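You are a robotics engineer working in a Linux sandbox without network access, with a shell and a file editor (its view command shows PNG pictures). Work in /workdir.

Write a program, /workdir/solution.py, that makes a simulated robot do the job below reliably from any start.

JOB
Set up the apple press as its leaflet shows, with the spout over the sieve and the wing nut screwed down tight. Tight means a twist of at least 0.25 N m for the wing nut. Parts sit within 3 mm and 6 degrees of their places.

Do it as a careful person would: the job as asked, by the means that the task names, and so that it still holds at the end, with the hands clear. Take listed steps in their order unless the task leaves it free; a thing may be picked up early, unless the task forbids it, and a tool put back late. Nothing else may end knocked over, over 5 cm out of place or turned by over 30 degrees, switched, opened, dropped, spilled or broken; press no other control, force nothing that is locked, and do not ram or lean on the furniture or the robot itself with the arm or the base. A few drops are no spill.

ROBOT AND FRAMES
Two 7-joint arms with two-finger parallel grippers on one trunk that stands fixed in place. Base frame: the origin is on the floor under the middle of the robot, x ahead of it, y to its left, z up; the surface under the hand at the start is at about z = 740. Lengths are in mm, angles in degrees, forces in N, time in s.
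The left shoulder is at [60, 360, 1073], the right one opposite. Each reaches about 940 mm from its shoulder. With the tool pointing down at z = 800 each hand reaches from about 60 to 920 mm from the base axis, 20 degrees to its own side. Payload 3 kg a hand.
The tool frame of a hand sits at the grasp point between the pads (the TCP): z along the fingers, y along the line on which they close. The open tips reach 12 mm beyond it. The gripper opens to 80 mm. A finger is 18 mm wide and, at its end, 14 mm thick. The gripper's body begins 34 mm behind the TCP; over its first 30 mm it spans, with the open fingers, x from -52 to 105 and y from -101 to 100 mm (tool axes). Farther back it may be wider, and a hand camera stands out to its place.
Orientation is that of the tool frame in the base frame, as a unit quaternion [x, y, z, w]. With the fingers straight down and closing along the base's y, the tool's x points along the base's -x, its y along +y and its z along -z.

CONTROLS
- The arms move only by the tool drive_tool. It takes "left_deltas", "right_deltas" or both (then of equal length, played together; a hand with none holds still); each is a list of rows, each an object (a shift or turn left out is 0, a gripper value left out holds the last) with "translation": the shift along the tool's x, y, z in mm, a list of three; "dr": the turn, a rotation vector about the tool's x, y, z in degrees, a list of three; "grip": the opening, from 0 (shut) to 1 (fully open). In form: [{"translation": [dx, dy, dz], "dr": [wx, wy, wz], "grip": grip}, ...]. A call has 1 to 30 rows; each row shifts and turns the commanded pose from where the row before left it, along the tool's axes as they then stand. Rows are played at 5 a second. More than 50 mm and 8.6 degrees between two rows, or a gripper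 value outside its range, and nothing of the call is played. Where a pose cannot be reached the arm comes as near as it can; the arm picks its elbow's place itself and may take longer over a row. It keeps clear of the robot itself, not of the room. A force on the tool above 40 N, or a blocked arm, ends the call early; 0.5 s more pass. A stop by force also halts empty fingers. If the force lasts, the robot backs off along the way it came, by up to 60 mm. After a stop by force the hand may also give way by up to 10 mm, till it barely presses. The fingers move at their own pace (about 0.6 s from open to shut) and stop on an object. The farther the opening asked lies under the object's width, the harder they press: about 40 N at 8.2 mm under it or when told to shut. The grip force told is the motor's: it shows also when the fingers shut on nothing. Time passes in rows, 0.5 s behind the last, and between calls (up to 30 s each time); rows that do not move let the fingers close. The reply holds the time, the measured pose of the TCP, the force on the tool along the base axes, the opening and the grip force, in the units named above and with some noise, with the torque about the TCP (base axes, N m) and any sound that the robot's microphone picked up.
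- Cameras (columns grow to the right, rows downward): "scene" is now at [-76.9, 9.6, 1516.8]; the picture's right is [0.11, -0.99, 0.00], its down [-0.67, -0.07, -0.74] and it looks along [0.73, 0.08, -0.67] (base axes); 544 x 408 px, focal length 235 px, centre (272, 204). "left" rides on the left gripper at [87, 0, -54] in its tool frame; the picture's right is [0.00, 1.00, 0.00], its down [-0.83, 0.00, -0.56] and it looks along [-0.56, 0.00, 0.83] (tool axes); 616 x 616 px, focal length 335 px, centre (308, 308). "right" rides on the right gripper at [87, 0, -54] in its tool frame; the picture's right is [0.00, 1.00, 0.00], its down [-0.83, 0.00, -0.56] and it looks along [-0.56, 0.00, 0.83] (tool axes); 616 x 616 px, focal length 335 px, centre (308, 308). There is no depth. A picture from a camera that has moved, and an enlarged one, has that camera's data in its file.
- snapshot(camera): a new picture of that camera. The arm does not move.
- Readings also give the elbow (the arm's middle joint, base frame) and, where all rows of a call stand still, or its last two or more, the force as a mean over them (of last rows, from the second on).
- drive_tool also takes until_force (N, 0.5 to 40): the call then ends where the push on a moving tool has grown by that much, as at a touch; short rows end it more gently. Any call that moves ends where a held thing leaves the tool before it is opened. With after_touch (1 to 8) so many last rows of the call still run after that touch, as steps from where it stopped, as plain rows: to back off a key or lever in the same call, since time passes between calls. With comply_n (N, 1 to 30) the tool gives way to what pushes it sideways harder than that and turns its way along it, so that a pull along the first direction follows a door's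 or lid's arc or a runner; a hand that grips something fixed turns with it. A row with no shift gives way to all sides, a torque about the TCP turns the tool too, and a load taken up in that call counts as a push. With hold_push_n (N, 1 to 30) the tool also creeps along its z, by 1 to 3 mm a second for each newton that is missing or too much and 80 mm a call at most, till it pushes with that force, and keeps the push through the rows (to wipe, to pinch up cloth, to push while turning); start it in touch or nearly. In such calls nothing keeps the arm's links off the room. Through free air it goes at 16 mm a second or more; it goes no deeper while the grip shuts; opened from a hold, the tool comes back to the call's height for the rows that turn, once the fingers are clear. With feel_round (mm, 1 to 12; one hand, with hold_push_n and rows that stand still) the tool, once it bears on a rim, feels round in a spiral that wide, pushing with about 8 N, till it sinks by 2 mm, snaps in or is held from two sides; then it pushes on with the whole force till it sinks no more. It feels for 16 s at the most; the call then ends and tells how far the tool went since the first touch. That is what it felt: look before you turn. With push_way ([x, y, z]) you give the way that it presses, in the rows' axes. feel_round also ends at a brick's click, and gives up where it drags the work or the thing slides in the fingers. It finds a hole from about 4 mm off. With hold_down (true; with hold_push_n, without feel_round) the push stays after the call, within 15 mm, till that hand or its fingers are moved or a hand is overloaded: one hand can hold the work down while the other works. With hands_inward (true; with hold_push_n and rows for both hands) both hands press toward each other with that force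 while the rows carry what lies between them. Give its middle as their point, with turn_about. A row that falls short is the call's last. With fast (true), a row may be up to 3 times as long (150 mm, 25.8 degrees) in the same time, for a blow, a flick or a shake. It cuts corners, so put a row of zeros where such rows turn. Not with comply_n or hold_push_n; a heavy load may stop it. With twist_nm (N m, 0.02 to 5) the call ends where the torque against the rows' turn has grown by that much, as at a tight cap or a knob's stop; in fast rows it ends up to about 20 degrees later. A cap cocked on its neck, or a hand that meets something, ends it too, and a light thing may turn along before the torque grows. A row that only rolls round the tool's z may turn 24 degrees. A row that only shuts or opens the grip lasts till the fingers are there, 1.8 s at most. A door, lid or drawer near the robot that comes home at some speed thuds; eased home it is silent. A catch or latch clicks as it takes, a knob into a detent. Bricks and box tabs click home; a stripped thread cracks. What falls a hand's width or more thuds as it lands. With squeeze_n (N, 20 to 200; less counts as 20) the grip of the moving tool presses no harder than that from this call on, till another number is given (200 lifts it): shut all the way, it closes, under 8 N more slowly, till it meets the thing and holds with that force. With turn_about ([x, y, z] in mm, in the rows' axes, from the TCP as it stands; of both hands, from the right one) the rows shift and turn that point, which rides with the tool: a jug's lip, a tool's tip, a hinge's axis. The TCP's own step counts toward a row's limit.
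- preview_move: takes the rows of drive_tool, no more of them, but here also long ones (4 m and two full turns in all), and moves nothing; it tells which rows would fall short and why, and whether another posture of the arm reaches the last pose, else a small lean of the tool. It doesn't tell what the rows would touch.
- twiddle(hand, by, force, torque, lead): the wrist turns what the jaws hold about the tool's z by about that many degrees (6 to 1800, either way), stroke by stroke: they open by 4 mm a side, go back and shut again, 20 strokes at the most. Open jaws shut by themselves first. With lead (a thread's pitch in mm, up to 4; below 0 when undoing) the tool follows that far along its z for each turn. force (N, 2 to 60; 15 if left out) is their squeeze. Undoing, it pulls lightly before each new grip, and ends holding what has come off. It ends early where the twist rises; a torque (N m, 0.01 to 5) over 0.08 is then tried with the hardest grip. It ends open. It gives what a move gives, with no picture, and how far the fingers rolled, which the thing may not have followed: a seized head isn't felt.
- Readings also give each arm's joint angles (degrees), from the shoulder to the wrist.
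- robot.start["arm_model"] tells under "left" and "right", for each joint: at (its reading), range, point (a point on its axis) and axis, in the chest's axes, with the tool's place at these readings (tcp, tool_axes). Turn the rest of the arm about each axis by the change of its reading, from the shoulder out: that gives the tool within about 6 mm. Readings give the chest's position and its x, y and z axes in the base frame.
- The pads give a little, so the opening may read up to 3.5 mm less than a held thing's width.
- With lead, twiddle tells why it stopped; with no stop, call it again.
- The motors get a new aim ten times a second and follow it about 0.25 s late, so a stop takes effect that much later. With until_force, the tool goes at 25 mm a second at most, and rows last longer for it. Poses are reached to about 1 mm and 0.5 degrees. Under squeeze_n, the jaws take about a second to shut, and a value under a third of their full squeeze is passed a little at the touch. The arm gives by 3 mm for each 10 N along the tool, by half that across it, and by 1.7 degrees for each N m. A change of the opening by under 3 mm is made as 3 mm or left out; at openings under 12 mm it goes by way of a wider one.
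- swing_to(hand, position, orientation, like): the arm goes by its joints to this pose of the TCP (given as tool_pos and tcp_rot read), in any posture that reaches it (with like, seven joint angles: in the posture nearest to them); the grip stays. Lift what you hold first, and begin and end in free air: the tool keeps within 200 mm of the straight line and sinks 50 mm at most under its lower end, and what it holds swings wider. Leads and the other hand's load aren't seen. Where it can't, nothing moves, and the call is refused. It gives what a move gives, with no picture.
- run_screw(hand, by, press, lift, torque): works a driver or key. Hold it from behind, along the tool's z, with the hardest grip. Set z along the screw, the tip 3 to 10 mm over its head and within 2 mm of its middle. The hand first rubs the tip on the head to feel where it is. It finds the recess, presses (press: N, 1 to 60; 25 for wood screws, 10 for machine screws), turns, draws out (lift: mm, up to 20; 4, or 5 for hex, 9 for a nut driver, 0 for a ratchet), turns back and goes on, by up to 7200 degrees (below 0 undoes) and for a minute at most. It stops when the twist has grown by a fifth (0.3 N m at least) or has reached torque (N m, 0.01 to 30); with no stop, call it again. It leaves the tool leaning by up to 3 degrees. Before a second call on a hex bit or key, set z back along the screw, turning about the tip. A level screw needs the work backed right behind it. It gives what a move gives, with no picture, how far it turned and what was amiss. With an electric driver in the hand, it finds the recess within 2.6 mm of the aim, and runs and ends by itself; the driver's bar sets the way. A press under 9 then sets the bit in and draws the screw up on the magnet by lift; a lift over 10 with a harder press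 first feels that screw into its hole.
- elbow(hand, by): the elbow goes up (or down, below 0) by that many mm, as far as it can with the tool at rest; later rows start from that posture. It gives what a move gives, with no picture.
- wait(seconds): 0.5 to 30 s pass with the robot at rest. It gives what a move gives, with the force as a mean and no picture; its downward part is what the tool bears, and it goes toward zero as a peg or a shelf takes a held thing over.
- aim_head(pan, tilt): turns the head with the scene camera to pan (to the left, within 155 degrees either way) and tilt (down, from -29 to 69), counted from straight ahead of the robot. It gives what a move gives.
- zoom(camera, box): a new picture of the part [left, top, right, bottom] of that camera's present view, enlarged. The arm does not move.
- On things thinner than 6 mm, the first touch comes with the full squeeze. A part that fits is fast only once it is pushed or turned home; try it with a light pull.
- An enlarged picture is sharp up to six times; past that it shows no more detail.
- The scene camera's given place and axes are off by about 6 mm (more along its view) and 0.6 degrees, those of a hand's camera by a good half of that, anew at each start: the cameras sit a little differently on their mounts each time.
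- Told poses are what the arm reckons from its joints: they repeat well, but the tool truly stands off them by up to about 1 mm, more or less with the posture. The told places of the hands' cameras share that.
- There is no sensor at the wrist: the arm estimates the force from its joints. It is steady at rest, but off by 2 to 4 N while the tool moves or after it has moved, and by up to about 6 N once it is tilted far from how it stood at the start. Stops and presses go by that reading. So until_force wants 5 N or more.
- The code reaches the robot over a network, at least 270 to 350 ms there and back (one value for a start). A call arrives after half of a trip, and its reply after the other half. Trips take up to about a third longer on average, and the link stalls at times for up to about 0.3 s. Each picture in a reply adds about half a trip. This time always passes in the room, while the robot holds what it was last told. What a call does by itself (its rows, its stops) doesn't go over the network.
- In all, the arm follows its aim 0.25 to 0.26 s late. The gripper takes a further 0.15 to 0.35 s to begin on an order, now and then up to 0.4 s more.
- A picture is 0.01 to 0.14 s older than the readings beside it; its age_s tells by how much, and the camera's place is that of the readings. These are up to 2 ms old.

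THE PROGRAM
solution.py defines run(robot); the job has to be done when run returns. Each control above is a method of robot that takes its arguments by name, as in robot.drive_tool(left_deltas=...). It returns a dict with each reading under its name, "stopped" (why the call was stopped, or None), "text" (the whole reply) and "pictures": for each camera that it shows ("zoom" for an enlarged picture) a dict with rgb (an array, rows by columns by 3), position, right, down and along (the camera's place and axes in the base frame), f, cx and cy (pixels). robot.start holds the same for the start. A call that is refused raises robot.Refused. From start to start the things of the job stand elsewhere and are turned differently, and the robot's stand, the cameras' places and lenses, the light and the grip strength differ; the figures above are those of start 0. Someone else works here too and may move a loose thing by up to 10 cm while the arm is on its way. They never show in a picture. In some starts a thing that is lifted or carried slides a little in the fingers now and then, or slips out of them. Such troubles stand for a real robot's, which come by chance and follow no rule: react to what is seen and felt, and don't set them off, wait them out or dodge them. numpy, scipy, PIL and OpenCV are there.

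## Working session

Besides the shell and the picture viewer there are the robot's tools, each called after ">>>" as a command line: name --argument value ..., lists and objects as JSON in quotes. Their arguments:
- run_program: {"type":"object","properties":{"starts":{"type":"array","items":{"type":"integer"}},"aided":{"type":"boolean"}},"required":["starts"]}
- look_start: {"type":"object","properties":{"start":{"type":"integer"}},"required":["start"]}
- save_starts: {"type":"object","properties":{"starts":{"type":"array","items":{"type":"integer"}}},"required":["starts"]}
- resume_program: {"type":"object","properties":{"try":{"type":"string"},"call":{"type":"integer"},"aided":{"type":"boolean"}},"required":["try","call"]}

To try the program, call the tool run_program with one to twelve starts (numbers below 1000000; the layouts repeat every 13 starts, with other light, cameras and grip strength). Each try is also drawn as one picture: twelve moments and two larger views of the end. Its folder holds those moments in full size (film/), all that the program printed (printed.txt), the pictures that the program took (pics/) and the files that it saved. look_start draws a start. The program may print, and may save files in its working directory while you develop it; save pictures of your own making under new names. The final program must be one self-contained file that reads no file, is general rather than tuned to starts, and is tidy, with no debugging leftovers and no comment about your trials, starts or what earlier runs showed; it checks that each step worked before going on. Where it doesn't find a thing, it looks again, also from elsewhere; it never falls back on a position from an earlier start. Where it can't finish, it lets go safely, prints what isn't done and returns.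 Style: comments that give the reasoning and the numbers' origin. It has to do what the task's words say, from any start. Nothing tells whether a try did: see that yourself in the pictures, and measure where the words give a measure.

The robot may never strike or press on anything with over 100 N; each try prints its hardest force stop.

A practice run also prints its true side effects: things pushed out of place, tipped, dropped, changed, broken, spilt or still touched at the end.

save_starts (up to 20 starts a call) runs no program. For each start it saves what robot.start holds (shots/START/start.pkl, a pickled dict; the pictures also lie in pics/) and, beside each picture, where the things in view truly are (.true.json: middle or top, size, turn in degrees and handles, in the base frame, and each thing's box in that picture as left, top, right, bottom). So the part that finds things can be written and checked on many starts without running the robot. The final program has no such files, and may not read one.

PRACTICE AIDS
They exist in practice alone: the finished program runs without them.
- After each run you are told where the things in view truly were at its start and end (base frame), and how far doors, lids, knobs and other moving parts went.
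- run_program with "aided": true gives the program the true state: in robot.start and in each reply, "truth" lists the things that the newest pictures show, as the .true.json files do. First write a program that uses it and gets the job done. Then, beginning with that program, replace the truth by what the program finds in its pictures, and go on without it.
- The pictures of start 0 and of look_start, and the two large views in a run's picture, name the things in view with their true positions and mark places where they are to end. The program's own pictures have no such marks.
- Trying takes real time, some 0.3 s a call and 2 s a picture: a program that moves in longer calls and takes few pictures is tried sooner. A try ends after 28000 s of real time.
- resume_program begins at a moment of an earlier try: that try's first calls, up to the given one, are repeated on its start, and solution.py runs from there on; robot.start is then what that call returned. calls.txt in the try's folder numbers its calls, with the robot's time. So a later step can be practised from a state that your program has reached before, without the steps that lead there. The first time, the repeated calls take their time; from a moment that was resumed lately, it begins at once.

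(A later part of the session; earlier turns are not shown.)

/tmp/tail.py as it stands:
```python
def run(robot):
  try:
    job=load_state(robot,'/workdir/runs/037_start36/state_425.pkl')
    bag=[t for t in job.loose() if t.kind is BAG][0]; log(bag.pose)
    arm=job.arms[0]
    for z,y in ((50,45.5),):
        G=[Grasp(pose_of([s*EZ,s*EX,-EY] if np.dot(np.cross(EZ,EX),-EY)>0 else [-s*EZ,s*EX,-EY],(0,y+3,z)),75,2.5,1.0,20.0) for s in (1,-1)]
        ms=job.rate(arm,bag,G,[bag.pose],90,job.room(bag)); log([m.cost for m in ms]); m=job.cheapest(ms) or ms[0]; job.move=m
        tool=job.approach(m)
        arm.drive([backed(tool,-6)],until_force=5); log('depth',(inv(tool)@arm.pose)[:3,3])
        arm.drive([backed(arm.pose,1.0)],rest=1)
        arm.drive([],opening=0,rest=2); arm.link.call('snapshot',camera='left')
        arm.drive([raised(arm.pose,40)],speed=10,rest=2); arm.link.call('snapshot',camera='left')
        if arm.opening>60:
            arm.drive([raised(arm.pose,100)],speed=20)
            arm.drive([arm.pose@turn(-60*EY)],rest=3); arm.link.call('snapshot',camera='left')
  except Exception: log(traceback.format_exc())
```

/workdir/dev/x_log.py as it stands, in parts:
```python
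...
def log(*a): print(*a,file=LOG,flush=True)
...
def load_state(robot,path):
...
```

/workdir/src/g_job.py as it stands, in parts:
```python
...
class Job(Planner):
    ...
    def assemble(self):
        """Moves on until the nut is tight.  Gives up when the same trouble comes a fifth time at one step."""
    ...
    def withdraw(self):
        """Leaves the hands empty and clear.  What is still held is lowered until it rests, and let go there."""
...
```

```bash
cd /workdir && cat src/f_plan.py
```

```text
# ======================================================================================
# Grasps, the leaflet's steps, and the choice of hand, grasp and route.
# ======================================================================================
# `pose` is the tool's in the part's frame, `gap` the air beside each open finger.  The hand comes straight down,
# but for the last `back`, which it goes along its fingers.
Grasp = namedtuple("Grasp", "pose width gap cost back", defaults=[0.0])


def backed(T, back, lift=0.0):
    return raised(T @ shift(z=-back), lift)


def pinch(x, y, tips, angle, lean, width, cost=0.0, gap=5.0, floor=3.0):
    """A grasp from above with the pads' middle over (x, y) and the fingertips at the height `tips`, but their
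    corners not under `floor`.  The camera is toward `angle`, and the hand leans away from it."""
    T = turn((angle - 180) * EZ) @ turn(lean * EY) @ DOWN
    tips = max(tips, floor + 8.75 * abs(T[2, 0]))  # a finger is 17.5 wide and reaches 12 beyond the TCP
    T[:3, 3] = x - 3 * T[0, 2], y - 3 * T[1, 2], tips - 12 * T[2, 2]
    return Grasp(T, width, gap, cost + (lean / 60) ** 2)


def opening_for(grasp):
    return min(grasp.width + 2 * grasp.gap, FULL_OPENING)


def grasps_of(kind):
    """The ways to hold a part.  Beside the spindle only some leave room for the gripper's body (202 long, 38 thick):
    the planner finds out which.  Costly ones hold less well and serve to bring a part within reach."""
    leans, both = (-40, -30, -15, 0, 15, 25, 35, 45), (0, 180)
    if kind is BEAKER:
        return [pinch(0, 0, 35, 0, lean, 56) for lean in leans]
    if kind is SIEVE:  # by the collar, above the beaker's rim
        return [pinch(0, 0, 19.5, 0, lean, 58) for lean in leans]
    if kind is PLATE:
        return [pinch(0, 0, 0, 0, lean, 30, floor=9) for lean in leans]
    if kind is CAGE:  # by the wall; the body has to lean past the spindle and still clear the rim
        return [pinch(58.8, side * -2, 69, side * 90, lean, 8, gap=7) for side in (1, -1) for lean in (42, 48)]
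    if kind is PAN:  # by the rim between the lugs; by the spout, its weight may turn it between the pads
        return [pinch(*arc(75.3, at, at, 1)[0], 0, at + side, lean, 3.3, gap=6, floor=6)
                for at in (70, 90, 110, 160, 180, 200, 250, 270, 290) for side in (90, -90) for lean in (0, 25, 40, 47)]
    if kind is BAG:  # from the flat side to the round one, or else by a tip, with one finger in the notch
        return ([pinch(x, 25.7, 0, angle, lean, 48, 0.01 * abs(x), floor=58)
                 for x in (-27, -23, 23, 27) for angle in both for lean in leans] +
                [pinch(x, y, 54, side * 90, side * lean, 41.5, 3.0, gap=3.9)
                 for x in (-31.7, 31.7) for side in (1, -1) for lean, y in ((15, -5), (28, -5.5), (42, -6))])
    if kind is BOARD:  # by the batten, across or end to end
        return ([pinch(x, 29.25, 0, angle, lean, 16, 0.01 * abs(x), floor=16.5)
                 for x in (-24, 0, 24) for angle in both for lean in leans] +
                [pinch(0, 29.25, 0, angle, lean, 68, 0.2, floor=16.5) for angle in (90, -90) for lean in leans])
    if kind is BLOCK:
        return [pinch(x, 0, 0, 0, lean, 20, 0.01 * abs(x), gap=4.5) for x in (-32, -26, 0, 26, 32) for lean in leans]
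    # The nut lies on its side.  A wing is taken from its sloping lower edge to the corner opposite (19.4 degrees
    # off the axis), which leaves the hole free.
    lying = [pinch(side * 30.7, 7.15, 6.5, angle + side * 19.4, lean, 27) for side in (1, -1) for angle in both for lean in leans]
    return [grasp._replace(pose=inv(NUT.rest) @ grasp.pose) for grasp in lying]


def spare_grasps_of(kind):
    """Grasps from all sides, for a part that has fallen over."""
    def all_round(point, axis, width, gap=4.0):
        closing = pose_of([np.roll(axis, -1), axis, np.roll(axis, 1)], point)
        return [Grasp(closing @ turn(angle * EY) @ turn(roll * EZ) @ shift(z=-3), width, gap, 1.0, 45.0)
                for angle in range(0, 360, 15) for roll in ((0, 180) if kind.period else (0,))]

    lines = {
        BEAKER.name: [((0, 0, z), EY, 56) for z in (15, 25, 35)],
        SIEVE.name: [((0, 0, 22), EY, 58), ((0, 0, 3), EY, 47)],
        PAN.name: [((89, 0, z), EY, 24) for z in (7, 15)] + [((x, y, 14), axis, 3.3, 6.0) for x, y, axis in
                                                             ((0, 75.3, EY), (0, -75.3, EY), (-75.3, 0, EX))],
        CAGE.name: [((58.8, 0, z), EX, 8) for z in (6, 74)],
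        BAG.name: [((x, 25.7, z), EY, 48) for x in (-25, 25) for z in (14, 36, 58)] +
                  [((x, y, 36), EZ, 72) for x, y in ((-39, 14), (-27, 27), (0, 26), (27, 27), (39, 14))],
        BOARD.name: [((x, 25, 7), EY, 48) for x in (-25, 25)] + [((x, y, 7), EZ, 14) for x, y in ((-44, 10), (0, 48), (44, 10))] +
                    [((x, 29.25, 25), EY, 16) for x in (-24, 24)] + [((0, y, 25.7), EX, 68) for y in (21, 37.5)],
        BLOCK.name: [((x, 0, 10), axis, 20) for x in (0, 32) for axis in (EY, EZ)],
        PLATE.name: [((0, 0, 2.5), EY, 76, 2.0), ((0, 0, 14), EY, 30), ((28, 0, 3), EZ, 6)],
        NUT.name: [((0, 0, z), EY, 30) for z in (12, 22)] + [((x, 0, 27), EY, 7.2) for x in (-31, 31)] + 
                  [((0, 0, -2), EX, 30), ((0, 0, 15), EZ, 30)],
    }
    return [grasp for line in lines[kind.name] for grasp in all_round(*line)]


def presses_of(kind):
    """The shut fingers just over a part's top, to drag it where no grasp fits."""
    tops = {BLOCK.name: [(0, 0, 20), (32, 0, 20)],
            BOARD.name: [(0, 29.25, 32), (-40, 12, 14), (40, 12, 14), (0, 46, 14)],
            NUT.name: [(0, 0, 30)]}
    leans = [(0, 0), *itertools.product((20, 32, 44), (0, -30, 30)), *itertools.product((20, 32), (-60, 60)), (20, 90), (20, -90)]
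    presses = []
    for top, angle, (lean, roll) in itertools.product(tops.get(kind.name, ()), range(0, 360, 15), leans):
        T = turn(angle * EZ) @ turn(lean * EY) @ DOWN @ turn(roll * EZ)
        lowest = np.r_[-np.sign(T[2, :2].round(6)) * (8.75, 14), 12]  # the fingertips' face, edge or corner that touches
        T[:3, 3] = top + 2 * EZ - apply(T, lowest)
        presses.append(Grasp(inv(kind.rest) @ T, 0, 0, (lean / 60) ** 2 + abs(roll) / 60))
    return presses


# The leaflet's steps, part by part.  `place` is in the stand's frame; the heights add up from the parts' sizes.  `entry`
# is how far above its place a part is still clear of what it has to go into, `over` of everything.  A bag ends 8 below
# the cage's rim, where no finger fits, and so slides the last `drop` by itself.  The nut slips 9 onto the spindle
# before its thread takes.
Step = namedtuple("Step", "kind place entry over drop")
STEPS = (
    Step(BEAKER, shift(RING_X, 0, 18), 11, 70, 0),
    Step(SIEVE, shift(RING_X, 0, 49.7), 23, 55, 0),
    Step(PAN, flat_pose(0, 0, 80, 180), 192, 215, 0),
    Step(CAGE, shift(z=83.3), 25, 212, 0),
    *(Step(BAG, flat_pose(0, 0, 83.3, yaw), 86, 212, 25) for yaw in (90, -90)),
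    *(Step(BOARD, flat_pose(0, 0, 155.2, yaw), 20, 140, 0) for yaw in (90, -90)),
    *(Step(BLOCK, shift(0, y, 187.2), 8, 108, 0) for y in (23, -23)),
    *(Step(BLOCK, flat_pose(x, 0, 207.2, 90), 8, 88, 0) for x in (23, -23)),
    Step(PLATE, shift(z=227.2), 44, 68, 0),
    Step(NUT, shift(z=257), 15, 39, 0),
)
LOOK_HEIGHT = 90.0  # from so far above its grasp, the hand's camera has a whole part in view
BACK_OFF = 50.0  # a hand that points sideways leaves a part backward, by so much


class Thing:
    def __init__(self, kind, pose=None):
        self.kind, self.pose = kind, pose

    @property
    def points(self):
        return apply(self.pose, self.kind.shape.skin)

    @property
    def middle(self):
        return apply(self.pose, self.kind.shape.middle)

    @property
    def fallen(self):
        return slant(self.kind, self.pose) > FALLEN


def over_table(T, boxes):
    """How high each of these boxes, in the frame T, is above the table."""
    return (boxes * T[2, :3]).min(1).sum(1) + T[2, 3] - TABLE_Z


class Room:
    """What is in the way, as points, and the cells of the table top."""

    def __init__(self, points, top=None):
        self.points, self.tree, self.top = points, cKDTree(points), top

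    @cached_property
    def edge_map(self):
        return CELL * (ndimage.distance_transform_edt(np.pad(self.top, 1))[1:-1, 1:-1] - ndimage.distance_transform_edt(~self.top))

    def inside_edge(self, points):
        """How far inside the table's edge the points are."""
        cells = (points[:, :2] - (AREA[0][0], AREA[1][0])) / CELL
        return ndimage.map_coordinates(self.edge_map, cells.T, order=1, mode="nearest")

    def around_hand(self, T, opening):
        """The air (mm) around the fingers and around the rest of the gripper."""
        boxes = hand_boxes(opening)
        near = self.points[self.tree.query_ball_point(apply(T, (15, 0, -50)), 175)]
        local = apply(inv(T), near)[:, None]
        air = norm(np.maximum(np.maximum(boxes[:, 0] - local, local - boxes[:, 1]), 0)).min(0, initial=60.0)
        air = np.minimum(air, over_table(T, boxes))
        return air[6:].min(), air[:6].min()

    def air_on_way(self, T, grasp, lift):
        """The least air around the fingers and the gripper on the way to this grasp at T from `lift` above,
        or None if it is too little."""
        way = [backed(T, back) for back in np.arange(0, grasp.back, 10)]
        way += [backed(T, grasp.back, height) for height in [h for h in (0, 12, 30, 55, 85, 120, 160) if h < lift] + [lift]]
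        fingers, body = np.inf, np.inf
        for pose in way:
            fingers, body = np.minimum((fingers, body), self.around_hand(pose, opening_for(grasp)))
            if fingers < 0.8 or body < 3:
                return None
        return fingers, body

    def around_arm(self, arm, q):
        middles, radii = arm.spheres(q)
        return (np.minimum(self.tree.query(middles)[0], middles[..., 2] - TABLE_Z) - radii).min(1)

    def around_points(self, points):
        return min(self.tree.query(points, distance_upper_bound=60)[0].min(), points[:, 2].min() - TABLE_Z)


def clear_of(kind, grasps):
    """Those grasps with which the hand can come straight down on a resting part without touching it."""
    rest = raised(kind.rest, TABLE_Z)
    room = Room(apply(rest, kind.shape.skin))
    return [grasp for grasp in grasps if room.air_on_way(rest @ grasp.pose, grasp, LOOK_HEIGHT)]


GRASPS = {kind.name: clear_of(kind, grasps_of(kind)) for kind in PARTS}
# The hold in a bag's notch is too shallow to pull on.
ALL_GRASPS = {kind.name: [grasp for grasp in GRASPS[kind.name] if grasp.cost < 3] + spare_grasps_of(kind) for kind in PARTS}
PRESSES = {kind.name: presses_of(kind) for kind in PARTS}


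def turns_of(kind, pose):
    """The poses, turned about its own axis, at which a part looks and serves as at this one."""
    if kind is NUT:
        angles = np.arange(0, 360, 15) if np.array_equal(pose[2, :3].round(3), EZ) else [0]
    else:
        angles = np.arange(0, 360, kind.period or 15)
    return [pose @ turn(angle * EZ) for angle in angles]


def rate_grasps(arm, grasps, poses, lift, room):
    """For each grasp: the least cost of having the hand on a part at one of these poses, and up to `lift` above it
    (inf if it can't be had), and the pose at which that cost is met."""
    tools = np.array(poses)[None] @ np.array([grasp.pose for grasp in grasps])[:, None]
    above = raised(tools @ np.array([shift(z=-grasp.back) for grasp in grasps])[:, None], lift)
    costs = np.full(tools.shape[:2], np.inf)
    # The lower the hand is, the less it can lean before the gripper's body lies on the table.
    likely = tools[..., 2, 2] < np.interp(tools[..., 2, 3] - TABLE_Z, (30, 150), (-0.49, 0.3))
    likely &= (norm(tools[..., :2, 3] - arm.shoulder[:2]) < 930) & (arm.sign * tools[..., 1, 3] > -280)  # off the other hand
    if likely.any():
        stages = [tools[likely], above[likely]]
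        if stages[0][:, 2, 2].max() > -0.49:
            stages.append(stages[1] @ shift(z=-BACK_OFF))
        q, strain = arm.chain.postures(np.concatenate(stages))
        low, high = np.split(q, len(stages))[:2]
        air = np.min([room.around_arm(arm, low + wrap(high - low) * part) for part in (0, 0.5, 1)], 0)
        costs[likely] = strain.reshape(len(stages), -1).max(0) + np.where(air < arm.margin, np.inf, 2 * np.maximum(0, 1 - air / 50) ** 2)
    best, best_pose = np.full(len(grasps), np.inf), [poses[0]] * len(grasps)
    for i, grasp in enumerate(grasps):
        for j in np.argsort(costs[i]):
            if costs[i, j] >= best[i]:
                break
            air = room.air_on_way(tools[i, j], grasp, lift)
            cost = costs[i, j] + max(0, 1 - air[0] / 3) ** 2 + 2 * max(0, 1 - air[1] / 16) ** 2 if air else np.inf
            if cost < best[i]:
                best[i], best_pose[i] = cost, poses[j]
    return best, best_pose


def sweep(A, B, laps=0, bow=(0.0, 0.0, 0.0)):
    """Poses from A to B, a row apart, off the straight line by `bow` in the middle.
    What turns about the vertical does so the short way round, plus `laps`."""
    quaternion = Rotation.from_matrix((B @ inv(A))[:3, :3]).as_quat()
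    twist = wrap(2 * np.degrees(np.arctan2(quaternion[2], quaternion[3]))) + 360 * laps
    swing, move, bow = rotvec_of(turn(-twist * EZ) @ B @ inv(A)), B[:3, 3] - A[:3, 3], np.array(bow)
    count = int(max(np.hypot(twist, norm(swing)) / 7.9, np.hypot(norm(move), np.pi * norm(bow)) / 40)) + 1
    poses = []
    for part in np.arange(1, count + 1) / count:
        T = turn(part * twist * EZ) @ turn(part * swing) @ A
        T[:3, 3] = A[:3, 3] + part * move + np.sin(np.pi * part) * bow
        poses.append(T)
    return poses


def find_route(arm, start, q7, goal, opening, room, load=None):
    """Poses that take the hand up, across and down to the goal, or None.  `load` are the points of a held part in
    the tool's frame."""
    def air_at(T):
        return min(*room.around_hand(T, opening), np.inf if load is None else room.around_points(apply(T, load)))

    def roomy(T, ends):
        """The way across keeps 22 mm of air, since the arm lags and cuts corners; toward a tighter end, down to 8."""
        return air_at(T) > min(22, *(max(8, air - 1) + 0.15 * norm(difference(T, end) * (1, 1, 1, 2, 2, 2)) for end, air in ends))

    def cost(way):
        """Low and short ways come first, and those from which a load that slips would stay on the table."""
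        height, bow = way
        risk = 0.0
        if load is not None:
            parts, (a, b) = np.linspace(0, 1, 9)[:, None], (apply(T, load.mean(0)) for T in (start, goal))
            inside = room.inside_edge(a + parts * (b - a) + np.sin(np.pi * parts) * bow)
            risk = np.maximum(np.minimum(120, inside[0] + parts[:, 0] * (inside[-1] - inside[0])) - inside, 0).max()
        return height + 0.6 * norm(bow) + bow[2] / 4 + 8 * risk

    heights = {max(TABLE_Z + z, min(start[2, 3], goal[2, 3])) for z in (0, 95, 130, 190, 260, 330, 400)}
    # A bow toward the shoulder gets round the spindle and keeps a leaning hand within reach; one upward gets over it.
    inward = unit((arm.shoulder - (start + goal)[:3, 3] / 2) * (1, 1, 0))
    aside = unit(np.cross(EZ, goal[:3, 3] - start[:3, 3]))
    bows = [pull * inward + hump * EZ for pull in (0, 130, 260) for hump in (0, 90)] + [by * aside for by in (-160, -80, 80, 160)]
    for height, bow in sorted(itertools.product(heights, bows), key=cost):
        A, B = (raised(T, max(0.0, height - T[2, 3])) for T in (start, goal))
        ends = [(T, air_at(T)) for T in (A, B)]
        for laps in (0, -1, 1) if min(air for _, air in ends) > 8 else ():
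            up, across, down = sweep(start, A), sweep(A, B, laps, bow), sweep(B, goal)
            if not all(roomy(T, ends) for T in across) or not all(min(room.around_hand(T, opening)) > 0.5 for T in down):
                continue
            way = up + across + down
            q, strain = arm.chain.postures(np.array(way))
            q[:, 6] = np.unwrap(np.r_[q7, q[:, 6]], period=360)[1:]
            if q[len(up):, 6].min() < arm.chain.low[6] + 6 or q[len(up):, 6].max() > arm.chain.high[6] - 6:
                continue
            smooth = np.abs(np.diff(q, axis=0)).max() < 40
            if smooth and np.isfinite(strain[len(up):]).all() and room.around_arm(arm, q[len(up):]).min() > arm.margin - 5:
                return way
            break
    return None
```

```bash
cd /workdir && cat src/e_arm.py src/c_kinds.py; cat dev/mk.sh dev/x_run.py dev/x_drop.py dev/x_log.py dev/lg.py
```

```text
# ======================================================================================
# The arms.
# ======================================================================================
DOWN = pose_of([-EX, EY, -EZ])  # the tool with its fingers straight down, closing along y
CAMERA = pose_of([EY, (-0.8269, 0, -0.5624), (-0.5624, 0, 0.8269)], (86.6, 0, -53.5))  # as told, in the tool's frame
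FULL_OPENING = 80.0
ARM_MARGIN = 10.0  # of air around the balls that stand for the arm, which are on the generous side


def hand_boxes(opening):
    """The gripper as boxes (low and high corner) in the tool's frame: the task's figures, refined by pictures."""
    boxes = [((-19, -101, -50), (19, 101, -34)), ((-25, -101, -75), (25, 101, -50)),  # the body, wider farther back
             ((-31, -101, -108), (31, 101, -75)), ((-53, -17, -87), (-18, 17, -46)),  # and the box on its side
             ((74, -14, -86), (110, 14, -49)), ((18, -7, -86), (74, 7, -56))]  # the camera and its stalk
    for sign in (1, -1):  # each finger: its end, and the root that slants outward
        for half_width, inner, outer, z0, z1 in ((8.75, 0, 14, -6, 12), (10.5, 1, 20, -20, -6), (10.5, 1, 26, -34, -20)):
            y0, y1 = sorted((sign * (opening / 2 + inner), sign * (opening / 2 + outer)))
            boxes.append(((-half_width, y0, z0), (half_width, y1, z1)))
    return np.array(boxes, float)


def hand_view(picture, tool, mount, opening):
    """The view of a hand camera.  Its own fingers and the body's lower end hide a part of it."""
    return View(picture, tool @ mount, hand_boxes(opening)[[0, 6, 7, 8, 9, 10, 11]] + [[-1.2], [1.2]], mount)


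class Chain:
    """An arm's joints, for many postures at once."""

    def __init__(self, model, chest):
        self.told = np.array(model["at"], float)
        self.low, self.high = np.array(model["range"], float).T
        self.points = apply(chest, model["point"])
        self.axes = unit(np.array(model["axis"]) @ chest[:3, :3].T)
        self.tool = chest @ pose_of(model["tool_axes"], model["tcp"])

    def forward(self, q):
        """Each joint's point and axis, and the tool's pose."""
        angles = np.radians(q - self.told)[:, :, None, None]
        T, points, axes = np.tile(SAME, (len(q), 1, 1)), [], []
        for k, (point, axis) in enumerate(zip(self.points, self.axes)):
            points.append(T[:, :3, :3] @ point + T[:, :3, 3])
            axes.append(T[:, :3, :3] @ axis)
            K = np.array([[0, -axis[2], axis[1]], [axis[2], 0, -axis[0]], [-axis[1], axis[0], 0]])
            joint = np.tile(SAME, (len(q), 1, 1))
            joint[:, :3, :3] += np.sin(angles[:, k]) * K + (1 - np.cos(angles[:, k])) * (K @ K)
            joint[:, :3, 3] = point - joint[:, :3, :3] @ point
            T = T @ joint
        return np.stack(points, 1), np.stack(axes, 1), T @ self.tool

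    def solve(self, poses, q, rounds):
        """Damped least squares from the postures q on, with a weak pull toward the elbow standing up.
        The last joint is left unbounded.  Returns the postures and how far (mm) each still falls short."""
        lever = 250.0  # mm that weigh as much as a radian
        for _ in range(rounds + 1):
            points, axes, tool = self.forward(q)
            error = np.c_[(poses - tool)[:, :3, 3] / lever, np.radians(rotvec_of(poses @ inv(tool)))]
            J = np.concatenate([np.cross(axes, tool[:, None, :3, 3] - points) / lever, axes], 2)
            pull = -np.radians(q) * (0, 0, 0.1, 0, 0.05, 0, 0)
            rest = error - np.einsum("nji,nj->ni", J, pull)
            step = pull + (J @ np.linalg.solve(J.transpose(0, 2, 1) @ J + 1e-3 * np.eye(6), rest[..., None]))[..., 0]
            q = q + np.degrees(step * np.minimum(1, 0.4 / np.maximum(np.abs(step).max(1, keepdims=True), 1e-9)))
            q[:, :6] = np.clip(q[:, :6], self.low[:6] + 3, self.high[:6] - 3)
        return q, norm(error) * lever

    def postures(self, poses):
        """The posture that the robot will about take at each pose, and how strained it is (inf: out of reach)."""
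        def heading_of(v):
            return np.degrees(np.arctan2(v[..., 1], v[..., 0]))

        # The search starts from the told posture, swung toward the pose and rolled like it.
        q = np.tile(self.told, (len(poses), 1))
        swing = heading_of(poses[:, :3, 3] - self.points[0]) - heading_of(self.tool[:3, 3] - self.points[0])
        q[:, 0] += swing * np.sign(self.axes[0, 2])
        quaternion = Rotation.from_matrix((poses @ inv(self.tool))[:, :3, :3]).as_quat()
        q[:, 6] += (2 * np.degrees(np.arctan2(quaternion[:, 2], quaternion[:, 3])) - swing) * np.sign(self.axes[6, 2])
        q, short = self.solve(poses, q, 22)
        middle = (self.low[6] + self.high[6]) / 2
        q[:, 6] = wrap(q[:, 6] - middle) + middle
        room = np.minimum(q - self.low, self.high - q)
        room[:, 3] = np.minimum(room[:, 3], q[:, 3] - 27)  # at 27 degrees the elbow is straight
        strain = (np.maximum(0, 1 - room / 40) ** 2).sum(1) * 2 + (q[:, 4] / 120) ** 2 + ((q[:, 6] - middle) / 400) ** 2
        return q, np.where((short < 1.5) & (room.min(1) > 6) & (room[:, 6] > 12), strain, np.inf)


class Trouble(Exception):
    """Something is not as planned: look again and plan anew."""


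class Link:
    """The robot, with its latest readings."""

    def __init__(self, robot):
        self.robot = robot
        self.readings = dict(robot.start)

    def call(self, control, **arguments):
        reply = getattr(self.robot, control)(**arguments)
        self.readings.update(reply)
        return reply


class Arm:
    def __init__(self, link, side):
        self.link, self.side = link, side
        self.sign = 1 if side == "left" else -1
        start = link.robot.start
        self.chain = Chain(start["arm_model"][side], pose_of(start["chest axes"], start["chest position"]))
        self.shoulder = self.chain.points[0]
        self.home = shift(430, self.sign * 490, 1110) @ DOWN  # above all things, and out of the other arm's way
        self.margin = ARM_MARGIN
        self.mount, self.offset = CAMERA, np.zeros(3)  # the camera on the hand; its told place against the tool's
        self.stand = None  # the stand's pose as this arm reckons it
        self.held = self.grasp = self.grip = None  # the thing in the hand, how it was taken, its pose in the tool's frame

    def reading(self, name):
        return np.array(self.link.readings[f"{self.side}_{name}"], float)

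    @property
    def pose(self):
        return pose_of(Rotation.from_quat(self.reading("tcp_rot")).as_matrix().T, self.reading("tool_pos"))

    @property
    def opening(self):
        return float(self.reading("opening"))

    @property
    def holding(self):
        """Whether the thing is still between the fingers.  The pads give by up to 3.5 mm."""
        return self.opening > max(self.grasp.width - 6, 0.8)

    @property
    def free_roll(self):
        """How far the last joint lets the hand turn clockwise and back, with 14 degrees to spare."""
        q7 = self.reading("joint angles")[6]
        room = self.chain.high[6] - q7 - 14, q7 - self.chain.low[6] - 14
        return room if self.chain.axes[6] @ self.chain.tool[:3, 2] > 0 else room[::-1]

    def spheres(self, q):
        """The arm from the gripper's neck to the elbow as balls: their middles for each posture, and their radii.
        The forearm's bar and the wrist's lobe stand out toward the robot's middle."""
        points, axes, tool = self.chain.forward(q)
        neck = [(0, 0, -150), (0, 0, -200), (0, 0, -245), (55, 0, -125), (-55, 0, -125)]
        wrist, back, inward = points[:, 4], self.sign * axes[:, 4], -self.sign * axes[:, 5]
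        forearm = [(0, 0), (0, 75), (60, 85), (120, 80), (170, 10), (240, 0), (310, 0)]
        middles = [tool[:, :3, :3] @ p + tool[:, :3, 3] for p in neck]
        middles += [wrist + a * back + b * inward for a, b in forearm] + [points[:, 3]]
        return np.stack(middles, 1), np.array([48, 48, 48, 28, 28, 60, 58, 42, 42, 62, 62, 62, 78])

    def drive(self, poses, speed=45.0, spin=8.0, opening=None, rest=0, **options):
        """Goes through the poses, by at most speed mm and spin degrees a row, then stands still for rest rows.
        Returns why the robot stopped early, or None."""
        rows, last = [], self.pose
        for goal in poses:
            start, step = last, difference(goal, last)
            count = int(max(1, np.ceil(norm(step[:3]) / speed), np.ceil(norm(step[3:]) / spin)))
            for k in range(1, count + 1):
                here = nudged(start, step * k / count)
                delta, last = inv(last) @ here, here
                rows.append({"translation": delta[:3, 3].tolist(), "dr": rotvec_of(delta).tolist()})
        return self.play(rows, opening, rest, **options)

    @property
    def drift(self):
        """Wide turns of the hand let the shoulder drift from the posture that the plans reckon with: by so many degrees."""
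        return np.abs(self.reading("joint angles") - self.planned_posture())[:3].max()

    def planned_posture(self):
        return self.chain.postures(self.pose[None])[0][0]

    def raise_elbow(self):
        sunk = self.chain.forward(self.planned_posture()[None])[0][0, 3, 2] - self.reading("elbow")[2]
        if sunk > 15:
            self.link.call("elbow", hand=self.side, by=float(sunk))

    def regain_posture(self):
        """The hand may stray by 200 mm meanwhile, so this is done at home alone."""
        try:
            self.link.call("swing_to", hand=self.side, position=self.reading("tool_pos").tolist(),
                           orientation=self.reading("tcp_rot").tolist(), like=self.planned_posture().tolist())
        except self.link.robot.Refused:
            self.raise_elbow()

    def roll(self, angle, spin=24.0, **options):
        """Turns the hand about its own z: clockwise, seen from above."""
        count = int(abs(angle) / spin) + 1
        return self.play([{"dr": [0.0, 0.0, angle / count]} for _ in range(count)], **options)

    def play(self, rows, opening=None, rest=0, **options):
        rows = rows + [{"translation": [0.0, 0.0, 0.0]} for _ in range(rest)]
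        if opening is not None:
            rows[0]["grip"] = float(np.clip(opening / FULL_OPENING, 0, 1))
        for first in range(0, len(rows), 30):  # a call takes 30 rows
            stopped = self.link.call("drive_tool", **{f"{self.side}_deltas": rows[first:first + 30]}, **options)["stopped"]
            if self.held and not self.holding:
                raise Trouble(f"a {self.held.kind.name} slipped out of the fingers")
            if stopped:
                return stopped
        return None


# A kind of thing.  `rest` is its pose when it lies on the table, `period` the turn after which it looks the
# same (0: round).  `colour` bounds its redness, blueness and lightness (logarithms, against the table's green);
# that colour is looked for in the level cut at the height `cut`.
Kind = namedtuple("Kind", "name count shape rest period colour cut")
BROWN = ((0.33, -0.32, -0.7), (0.62, 0.0, 0.6))
RED = ((0.58, -0.02, -0.8), (1.5, 0.3, 0.6))
STAND = Kind("stand", 1, stand_shape(), SAME, 360, BROWN, 15)
PAN = Kind("drip pan", 1, pan_shape(), SAME, 360, RED, 12)
CAGE = Kind("cage", 1, cage_shape(), SAME, 18, ((0.17, -0.35, -0.8), (0.46, 0.0, 0.8)), 45)
BAG = Kind("pulp bag", 2, bag_shape(), SAME, 360, ((0.09, -0.18, 0.1), (0.29, 0.2, 1.2)), 45)
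BOARD = Kind("half-moon board", 2, board_shape(), SAME, 360, BROWN, 10)
BLOCK = Kind("block", 4, block_shape(), SAME, 180, ((0.17, -0.3, -0.1), (0.39, 0.04, 0.9)), 12)
PLATE = Kind("pressure plate", 1, plate_shape(), SAME, 0, ((0.08, 0.1, -1.2), (0.22, 0.27, -0.05)), 5)
NUT = Kind("wing nut", 1, nut_shape(), shift(z=15) @ turn(-90 * EX) @ shift(z=-20), 360, RED, 15)
SIEVE = Kind("sieve", 1, sieve_shape(), SAME, 0, ((0.08, -1.2, -0.3), (0.4, -0.2, 0.9)), 23)
BEAKER = Kind("beaker", 1, beaker_shape(), SAME, 0, ((-0.06, 0.035, 0.08), (0.14, 0.2, 0.8)), 4)
# Large things come first, so that a piece of one isn't taken for a small thing of the same colour.
PARTS = (PAN, CAGE, BAG, BOARD, BLOCK, PLATE, NUT, SIEVE, BEAKER)
TABLE_COLOUR = ((-0.08, -0.05, -0.9), (0.085, 0.075, 0.4))
LEAFLET_COLOUR = ((0.06, -0.05, -0.1), (0.26, 0.2, 1.3))
LEAFLET_SHAPE = Shape().solid(np.array([(-96.5, 0), (96.5, 0), (0, 265)]), -210, 210, turn(90 * EX))  # a tent of card


def lean_of(kind, T):
    """By how much a thing is tilted from the way it rests on the table."""
    return tilt_of(T @ inv(kind.rest))


def righted(kind, T):
    """Of the poses in which a thing looks as at T, the one that is tilted least."""
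    flips = {BLOCK.name: [angle * EX for angle in (90, 180, 270)], CAGE.name: [180 * EX], NUT.name: [180 * EZ]}
    about = shift(*kind.shape.middle)
    alike = [T] + [T @ about @ turn(flip) @ inv(about) for flip in flips.get(kind.name, ())]
    return min(alike, key=lambda pose: lean_of(kind, pose))


def slant(kind, T):
    """How far a thing is from resting as it should."""
    return lean_of(kind, righted(kind, T))


FALLEN = 25.0  # a thing that slants by more has fallen over; the nut rocks by 16 between its wings
TIPS = np.array([SAME] + [turn((x, y, 0)) for x, y in arc(3.0, count=72)])


def toppled(kind, T):
    """The attitude that a thing tips into from T: it goes the way that lowers its centre most."""
    points = kind.shape.skin - kind.shape.skin.mean(0)
    for _ in range(40):
        tries = TIPS @ T
        T = tries[(points @ tries[:, 2, :3].T).min(0).argmax()]
    return T


#!/bin/bash
# mk.sh tail [run call]
cd /workdir; cp dev/$1.py /tmp/tail.py
if [ -n "$2" ]; then f=$(ls /workdir/runs/$2*/state_$3.pkl); sed -i "s#^RESUME=None#RESUME='$f'#" /tmp/tail.py; fi
python3 dev/build.py dev/x_log.py /tmp/tail.py && python3 -m pyflakes solution.py 2>/dev/null | grep -v redefinition; python3 -c "import ast;ast.parse(open('solution.py').read())"
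RESUME=None
_run=run
def run(robot):
    try:
        if RESUME:
            job=load_state(robot,RESUME); job.assemble(); job.withdraw()
        else: _run(robot)
    except Exception:
        log(traceback.format_exc()); print(traceback.format_exc()[-300:])
    log('== end cpu',round(time.process_time()))
RESUME=None
# practice only: lets go of carried things at a random point of their way, to exercise the recovery
CHANCE=0.55; DROPPED=Counter(); RNG=[None]
_play=Arm.play
def play(self,rows,opening=None,rest=0,**options):
    if RNG[0] is None: RNG[0]=np.random.default_rng(int(abs(self.link.robot.start['left_tool_pos'][0])*10)+NCALL[0])
    if self.held and len(rows)>7 and not options and not DROPPED[id(self.held)] and CARRY[0]:
        DROPPED[id(self.held)]+=1
        if RNG[0].random()<CHANCE:
            k=int(RNG[0].integers(1,len(rows))); held=self.held; self.held=None
            rows=rows[:k+3]; rows[k]['grip']=min(1,(self.opening+14)/80)
            _play(self,rows); log('== DROP',held.kind.name,k,self.pose[:3,3]); _play(self,[],0,1); self.held=held
            raise Trouble(f"a {held.kind.name} slipped out of the fingers")
    return _play(self,rows,opening,rest,**options)
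Arm.play=play
CARRY=[False]
_fr=Scene.follow_route
def follow_route(self,*a,**k):
    CARRY[0]=True
    try: return _fr(self,*a,**k)
    finally: CARRY[0]=False
Scene.follow_route=follow_route
_run=run
def run(robot):
    try:
        if RESUME:
            job=load_state(robot,RESUME); job.assemble(); job.withdraw()
        else: _run(robot)
    except Exception:
        log(traceback.format_exc()); print(traceback.format_exc()[-300:])
    log('== end cpu',round(time.process_time()))
import re,pickle,time,os,traceback
np.set_printoptions(precision=2,suppress=True,linewidth=200)
LOG=open('log.txt','w'); NCALL=[0]; JOB=[None]; TRUTH=[None]; os.makedirs('fits',exist_ok=True)
def log(*a): print(*a,file=LOG,flush=True)
_call=Link.call
def call(self,control,**k):
    r=_call(self,control,**k); NCALL[0]+=1
    side='left' if ('left_deltas' in k or 'left' in (k.get('camera'),k.get('hand'))) else 'right'
    for p in r.get('pictures',{}).values(): p['_n']=NCALL[0]
    if r.get('truth') and control in('snapshot','zoom'): TRUTH[0]=r['truth']; pickle.dump(r['truth'],open(f'fits/{NCALL[0]:04d}_truth.pkl','wb'))
    if control in('snapshot','zoom'): log(f"{NCALL[0]:4d} {control} {side} {k.get('box','')}"); return r
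    o={a:b for a,b in k.items() if not a.endswith('deltas')}; R=self.readings
    log(f"{NCALL[0]:4d} t={R['clock']:.0f} {control[:5]} {side[0]} n={len(k.get(side+'_deltas',[]))} {o or ''} p={R[side+'_tool_pos']} F={R[side+'_wrist_force']} M={R[side+'_ft_torque']} o={R[side+'_opening']} g={R[side+'_grasp_force']} q7={R[side+'_joint angles'][6]} q={R[side+'_joint angles'][:3]}",'STOP '+r['stopped'][:70] if r.get('stopped') else '',['sound '+l for l in r['text'].split('\n') if re.search('sound|thud|heard|click|crack',l)] or '')
    return r
Link.call=call
ALLK={k.name:k for k in (STAND,)+PARTS}
_fit=fit
def fit(shape,T,views,spread,others=(),frame=None,**k):
    X,share=_fit(shape,T,views,spread,others,frame,**k)
    name=[n for n,kk in ALLK.items() if kk.shape is shape]; name=name[0].split()[-1] if name else 'x'
    if len(views)==1:
        F=SAME if frame is None else frame; d=difference(X,T); d=np.r_[d[:3]@F[:3,:3],d[3:]@F[:3,:3]]
        log(f"     fit {name} share={share:.2f} d={d} at={X[:3,3]} yaw={yaw_of(X):.1f} tilt={tilt_of(X):.1f}")
        v=views[0]; im=np.clip(v.rgb-25,0,255).astype(np.uint8).copy()
        P,n,w,dr=outline(shape,X,v,others)
        for p,ww in zip(v.project(P),w): cv2.circle(im,tuple((p*16).astype(int)),12,(0,255,255) if ww>0.41 else (255,0,255),-1,cv2.LINE_AA,4)
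        tag=f'fits/{NCALL[0]:04d}_{name}'; tag+='b' if os.path.exists(tag+'.jpg') else ''
        if NCALL[0]>43:
            cv2.imwrite(tag+'.jpg',im[::-1,::-1,::-1])
            pickle.dump(dict(pose=v.pose,f=v.f,centre=v.centre,free=np.packbits(v.free),X=X,T=T,frame=frame,share=share,others=[([n for n,kk in ALLK.items() if kk.shape is sh][0],P) for sh,P in others],pic=getattr(v,'pic',None)),open(tag+'.pkl','wb'))
    return X,share
def save_state(job):
    st=dict(things=[(t.kind.name,t.pose) for t in job.things],built=[job.things.index(t) for t in job.built],move=job.move and (job.arms.index(job.move.arm),job.things.index(job.move.thing)),top=job.top,clutter=job.clutter,
        arms=[(a.mount,a.offset,a.stand,job.things.index(a.held) if a.held else None,a.grasp and tuple(a.grasp),a.grip) for a in job.arms],
        start=job.link.robot.start if False else START[0],readings={k:v for k,v in job.link.readings.items() if k not in('pictures','truth')},n=NCALL[0])
    pickle.dump(st,open(f'state_{NCALL[0]}.pkl','wb')); log('STATE',NCALL[0])
START=[None]
class Shim:
    def __init__(s,robot,start): s._r=robot; s.start=start
    def __getattr__(s,n): return getattr(s._r,n)
def load_state(robot,path):
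    st=pickle.load(open(path,'rb')); START[0]=st['start']; NCALL[0]=st['n']
    job=Job(Shim(robot,st['start'])); job.link.readings.update(st['readings']); job.link.readings.update({k:v for k,v in robot.start.items() if k!='pictures'})
    job.things=[Thing(ALLK[n],T) for n,T in st['things']]; job.built=[job.things[k] for k in st['built']]
    if st['move']: job.move=Move(0,job.arms[st['move'][0]],job.things[st['move'][1]],None,None,None)
    job.stand=job.things[0]; job.top,job.clutter=st['top'],st['clutter']
    for a,(m,o,s,h,g,gr) in zip(job.arms,st['arms']):
        a.mount,a.offset,a.stand,a.grip=m,o,s,gr; a.held=None if h is None else job.things[h]; a.grasp=g and Grasp(*g)
    return job
def wrap_method(name,before=None):
    f=getattr(Job,name)
    def g(self,*a,**k):
        if START[0] is None:
            START[0]=dict(self.link.robot.start); START[0]['pictures']={c:{**p,'rgb':np.zeros(p['rgb'].shape[:2]+(0,),np.uint8)} for c,p in START[0]['pictures'].items()}
        if before: before(self,*a,**k)
        try: return f(self,*a,**k)
        except Trouble as e:
            if not hasattr(e,'seen'): e.seen=1; log('TROUBLE',name,e)
            raise
    setattr(Job,name,g)
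def gidx(m):
    for L in (ALL_GRASPS,PRESSES):
        for i,g in enumerate(L[m.thing.kind.name]):
            if g is m.grasp: return i
def lm(tag): return lambda s,m,*a,**k: log(f"== {tag} {m.thing.kind.name} {m.arm.side} g{gidx(m)} cost={m.cost:.1f} from {m.source[:3,3]} yaw {yaw_of(m.source):.0f} to {m.goal[:3,3]} yaw {yaw_of(m.goal):.0f} cpu={time.process_time():.0f}")
wrap_method('advance',lambda s,*a: save_state(s))
wrap_method('take',lm('take')); wrap_method('drag',lm('drag'))
wrap_method('put',lambda s,arm,goal,*a: log('== put',goal[:3,3],round(yaw_of(goal),1)))
wrap_method('survey'); wrap_method('search',lambda s,t,*a: log('== search',t.kind.name))
_calibrate=calibrate
def calibrate(*a):
    r=_calibrate(*a); log('calib',difference(r[0],CAMERA),r[1][:3,3],yaw_of(r[1]),r[2]); return r

_drive=Arm.drive
def drive(self,poses,*a,**k):
    r=_drive(self,poses,*a,**k)
    if len(poses) and not r: log('     err',difference(self.pose,poses[-1]).round(1))
    return r
Arm.drive=drive

NPIC={}
_vi=View.__init__
def vi(self,picture,*a,**k):
    _vi(self,picture,*a,**k); self.pic=picture.get('_n'); self.raw=picture['rgb']
View.__init__=vi
wrap_method('screw',lambda s: (save_state(s),log('== screw')))
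wrap_method('recover',lambda s: (save_state(s),log('== recover'))); wrap_method('inspect',lambda s: log('== inspect')); wrap_method('lay_down',lambda s,*a: log('== lay_down'))

_inp=Job.in_place
def in_place(self,arm,pose,step):
    if pose is None: log('!! verdict',step.kind.name,'not seen'); return False
    r=_inp(self,arm,pose,step); miss=inv(arm.stand@step.place)@pose; m=step.kind.shape.middle
    log('!! verdict' if not r else '   verdict',step.kind.name,r,(apply(miss,m)-m).round(1),round(wrap(yaw_of(miss),step.kind.period or 1),1),round(tilt_of(miss),1)); return r
Job.in_place=in_place
_ff=find_fallen
def find_fallen(kind,views,spot,known,tilts):
    t=time.process_time(); r=_ff(kind,views,spot,known,tilts)
    log('!! fallen',kind.name,tilts[0],None if r[0] is None else (apply(r[0],kind.shape.middle),round(lean_of(kind,r[0]))),round(r[1],2),f'{time.process_time()-t:.0f}s'); return r
def dumpviews(views): return [(np.clip(v.raw,0,255),v.pose,v.f,v.centre,np.packbits(v.free)) for v in views]
_fa=Scene.find_at
def find_at(self,kind,spot,views,last):
    pickle.dump(dict(kind=kind.name,last=last,spot=spot,built=[0]*len(self.built),known=[(t.kind.name,t.pose) for t in self.things if t.pose is not None],truth=TRUTH[0],
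        views=dumpviews(views)),open(f'find_{NCALL[0]}.pkl','wb'))
    r=_fa(self,kind,spot,views,last); log('!! find_at',kind.name,r is not None and (apply(r,kind.shape.middle),round(lean_of(kind,r)))); return r
Scene.find_at=find_at
_la=Scene.look_around; LAST=[None]
def look_around(self,*a): LAST[0]=_la(self,*a); return LAST[0]
Scene.look_around=look_around
_cf=Scene.confirm
def confirm(self,thing,pose):
    known=[(t.kind.name,t.pose) for t in self.things if t.pose is not None]; r=_cf(self,thing,pose); kind=thing.kind
    pickle.dump(dict(kind=kind.name,last=pose,spot=apply(pose,kind.shape.middle),known=known,truth=TRUTH[0],views=dumpviews(LAST[0][1])),open(f'conf_{NCALL[0]}.pkl','wb'))
    tr=[t for t in TRUTH[0] or [] if kind.name.split()[-1] in t['name']]; tr=tr and min(tr,key=lambda t:norm(t['centre']-apply(pose,kind.shape.middle)))
    log('!! confirm',kind.name,bool(r) and (thing.middle,round(lean_of(kind,thing.pose)),thing.pose[2,:3]),'truth',tr and (tr['centre'],tr.get('tilt'))); return r
Scene.confirm=confirm
wrap_method('true_up',lambda s,*a: log('== true_up'))
import sys,re,glob
# usage: lg.py folder [from] [to] [level]   level 0: events only, 1: + fits and stops, 2: all
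d=glob.glob(f'/workdir/runs/{sys.argv[1]}*/log.txt')
a,b,lv=([int(x) for x in sys.argv[2:]]+[0,99999,0][len(sys.argv)-2:])
for f in sorted(d):
    n=0; print('#',f.split('/')[-2])
    for l in open(f):
        m=re.match(r' *(\d+) ',l)
        if m: n=int(m[1])
        if not a<=n<=b: continue
        l=l.rstrip()
        if re.match(r'(stand|drip|cage|pulp|half|block|pressure|wing|sieve|beaker|STATE)',l): continue
        if m:
            if 'snapshot' in l or 'zoom' in l: continue
            if lv<2 and not (lv==1 and ('STOP' in l or 'sound' in l)): continue
            if lv<3: l=re.sub(r'M=\[[^]]*\] | q7=\S+ q=\[[^]]*\]| q7=\S+| g=\S+','',l)
            l=re.sub(r'STOP stopped in row (\d+) \(\w+ hand\):(.{0,22}).*? *(\{|$)',r'STOP\1\2 \3',l).replace("{'until_force': 7.0}",'u').replace('drive ','')
        elif l.startswith('     err'):
            if lv<2: continue
        elif l.startswith('     fit'):
            if lv<1 and float(re.search(r'share=(\S+)',l)[1])>0.55: continue
            if n<44: continue
            l=f'{n:4d}'+l[4:]
        elif l.startswith(('==','TROUBLE','!!')): l=f'{n} '+l
        print(re.sub(r'  +',' ',l).replace(', ',',')[:230])
```

```bash
cd /workdir && ls runs | tail -20; ls runs/037_start36 | grep state; ls runs/037_start37 | grep state; ls runs/037_start38 | grep state;  ls runs/037_start40 | grep state; cat dev/build.py
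```

```text
032_start46
033_start46
034_start26
034_start27
034_start28
034_start30
034_start32
034_start33
034_start34
034_start35
035_start46
036_start28
036_start30
036_start32
036_start35
037_start36
037_start37
037_start38
037_start40
038_start36
state_104.pkl
state_122.pkl
state_140.pkl
state_149.pkl
state_184.pkl
state_198.pkl
state_222.pkl
state_232.pkl
state_267.pkl
state_284.pkl
state_293.pkl
state_328.pkl
state_344.pkl
state_367.pkl
state_380.pkl
state_390.pkl
state_425.pkl
state_44.pkl
state_461.pkl
state_471.pkl
state_506.pkl
state_53.pkl
state_541.pkl
state_548.pkl
state_583.pkl
state_591.pkl
state_626.pkl
state_74.pkl
state_82.pkl
state_113.pkl
state_140.pkl
state_150.pkl
state_186.pkl
state_202.pkl
state_211.pkl
state_246.pkl
state_263.pkl
state_288.pkl
state_302.pkl
state_312.pkl
state_44.pkl
state_54.pkl
state_77.pkl
state_95.pkl
state_108.pkl
state_118.pkl
state_155.pkl
state_171.pkl
state_188.pkl
state_198.pkl
state_232.pkl
state_250.pkl
state_261.pkl
state_300.pkl
state_324.pkl
state_336.pkl
state_348.pkl
state_384.pkl
state_402.pkl
state_420.pkl
state_437.pkl
state_44.pkl
state_453.pkl
state_470.pkl
state_480.pkl
state_514.pkl
state_530.pkl
state_546.pkl
state_55.pkl
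state_563.pkl
state_574.pkl
state_609.pkl
state_622.pkl
state_635.pkl
state_648.pkl
state_661.pkl
state_89.pkl
state_132.pkl
state_141.pkl
state_174.pkl
state_190.pkl
state_206.pkl
state_216.pkl
state_251.pkl
state_269.pkl
state_287.pkl
state_311.pkl
state_326.pkl
state_335.pkl
state_370.pkl
state_386.pkl
state_397.pkl
state_432.pkl
state_44.pkl
state_448.pkl
state_455.pkl
state_457.pkl
state_493.pkl
state_502.pkl
state_53.pkl
state_537.pkl
state_553.pkl
state_563.pkl
state_599.pkl
state_616.pkl
state_627.pkl
state_662.pkl
state_680.pkl
state_689.pkl
state_725.pkl
state_743.pkl
state_75.pkl
state_761.pkl
state_770.pkl
state_808.pkl
state_824.pkl
state_835.pkl
state_900.pkl
state_913.pkl
state_92.pkl
state_926.pkl
state_939.pkl
state_952.pkl
state_99.pkl
import sys,glob
def source(names=None):
    fs=sorted(glob.glob('/workdir/src/*.py'))
    if names: fs=[f for f in fs if f.split('/')[-1][0] in names]
    return ''.join(open(f).read() for f in fs)
if __name__=='__main__':
    s=source()
    for t in sys.argv[1:]: s+='\n'+open(t).read()
    open('/workdir/solution.py','w').write(s.rstrip()+'\n')
```

```bash
cd /workdir && cat > dev/x_one.py <<'EOF'
RESUME=None
class Done(Exception): pass
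_acc=Job.accept
def accept(self,*a):
    r=_acc(self,*a)
    if r: raise Done()
    return r
Job.accept=accept
def run(robot):
    try:
        job=load_state(robot,RESUME); job.assemble(); job.withdraw()
    except Done: log('== done one')
    except Exception:
        log(traceback.format_exc()); print(traceback.format_exc()[-300:])
    log('== end cpu',round(time.process_time()))
EOF
python3 dev/lg.py 037_start36 380 470 0; bash dev/mk.sh x_one 037_start36 425
```

```text
# 037_start36
380 == take pulp bag left g7 cost=2.8 from [618.45 224.43 739.98] yaw -177 to [607.22 55.19 848.39] yaw -86 cpu=83
388 == put [607.22 55.19 823.39] -85.8
389 == DROP pulp bag 10 [ 645. 167. 1052.7]
390 TROUBLE put a pulp bag slipped out of the fingers
390 == recover
390 == search pulp bag
399 !! fallen pulp bag 0 (array([599.13,231.04,783.45]),38) 0.38 10s
399 !! fallen pulp bag 45.0 (array([603.93,233.96,765.57]),91) 0.94 16s
399 !! find_at pulp bag (array([603.93,233.96,765.57]),91)
412 !! confirm pulp bag (array([603.49,234.17,765.17]),90,array([-0. ,1. ,0.01])) truth ([603.0,234.0,766.0],90)
412 !! verdict pulp bag False [-178.8 -17.2 -94.2] -82.5 89.5
412 == inspect
 verdict sieve True [-0.3 0.9 1.4] 0.0 0.6
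 verdict drip pan True [-0.5 -0.5 -0.5] 0.1 0.2
 verdict cage True [-1.2 0.8 0.1] 1.0 0.2
 verdict pulp bag True [0.6 0.5 0.2] -1.7 0.5
425 == take pulp bag left g402 cost=21.3 from [610.83 199.15 738.41] yaw -168 to [685.75 366.25 792.54] yaw -108 cpu=124
433 == lay_down
 439 fit bag share=0.33 d=[-0.72 -1.7 0. 0. -0. -0.42] at=[674.98 367.98 792.54] yaw=-119.2 tilt=90.1
439 == search pulp bag
448 !! fallen pulp bag 0 (array([735.03,421.96,792.81]),48) 0.44 12s
448 !! fallen pulp bag 45.0 (array([742.22,420.7 ,765.63]),88) 0.99 17s
448 !! find_at pulp bag (array([742.22,420.7 ,765.63]),88)
461 !! confirm pulp bag (array([742.11,420.99,765.33]),89,array([-0.15,-0.99,0.02])) truth ([742.0,420.0,765.0],90)
463 == take pulp bag left g516 cost=1.0 from [706.08 428.14 790.78] yaw -107 to [631.79 264.37 792.44] yaw -47 cpu=171
470 == lay_down
```

>>> resume_program --try "037_start36" --call 425 --aided true

```text
start 36: the program ran to its end; ended at 2596 s after 480 calls; force stops 0; side effects: press beaker was dropped, not set down; press bag1 was dropped, not set down; press cage was dropped, not set down; press bag2 was dropped, not set down; picture: runs/039_start36/film.png
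truly, at the start (base frame, mm): press stand middle [577.0, 53.0, 873.0], turned -86.0 degrees; juice beaker middle [505.0, 498.0, 765.0], turned 88.0 degrees; juice sieve middle [542.0, 291.0, 753.0], turned -93.0 degrees; drip pan middle [785.0, 258.0, 751.0], turned -94.0 degrees; slatted cage middle [791.0, -158.0, 780.0], turned 42.0 degrees; apple pulp bag middle [619.0, 197.0, 776.0], turned -177.0 degrees; half-moon board middle [671.0, -472.0, 756.0], turned -176.0 degrees; apple pulp bag middle [754.0, 433.0, 776.0], turned 110.0 degrees; half-moon board middle [775.0, -357.0, 756.0], turned 101.0 degrees; pressing block middle [493.0, -146.0, 750.0], turned -85.0 degrees; pressing block middle [454.0, -254.0, 750.0], turned -81.0 degrees; pressing block middle [587.0, -174.0, 750.0], turned 134.0 degrees; pressing block middle [609.0, -285.0, 750.0], turned 115.0 degrees; pressure plate middle [511.0, -379.0, 750.0], turned 161.0 degrees; wing nut middle [583.0, 457.0, 755.0], turned 90.0 degrees
truly, at the end (base frame, mm): press stand middle [577.0, 53.0, 873.0], turned -86.0 degrees; juice beaker middle [504.0, 48.0, 783.0], turned 21.0 degrees; juice sieve middle [503.0, 48.0, 803.0], turned -74.0 degrees; drip pan middle [596.0, 54.0, 831.0], turned -85.0 degrees; slatted cage middle [607.0, 56.0, 863.0], turned 94.0 degrees; apple pulp bag middle [575.0, 551.0, 765.0], turned 96.0 degrees; half-moon board middle [671.0, -472.0, 756.0], turned -176.0 degrees; apple pulp bag middle [642.0, 245.0, 776.0], turned 44.0 degrees; half-moon board middle [775.0, -357.0, 756.0], turned 101.0 degrees; pressing block middle [493.0, -146.0, 750.0], turned -85.0 degrees; pressing block middle [454.0, -254.0, 750.0], turned -81.0 degrees; pressing block middle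 [587.0, -174.0, 750.0], turned 134.0 degrees; pressing block middle [609.0, -285.0, 750.0], turned 115.0 degrees; pressure plate middle [511.0, -379.0, 750.0], turned 161.0 degrees; wing nut middle [582.0, 379.0, 754.0], turned 89.0 degrees
Looking again: a pulp bag slipped out of the fingers.
Looking again: a pulp bag slipped out of the fingers.
Looking again: a pulp bag slipped out of the fingers.
Looking again: a pulp bag slipped out of the fingers.
```

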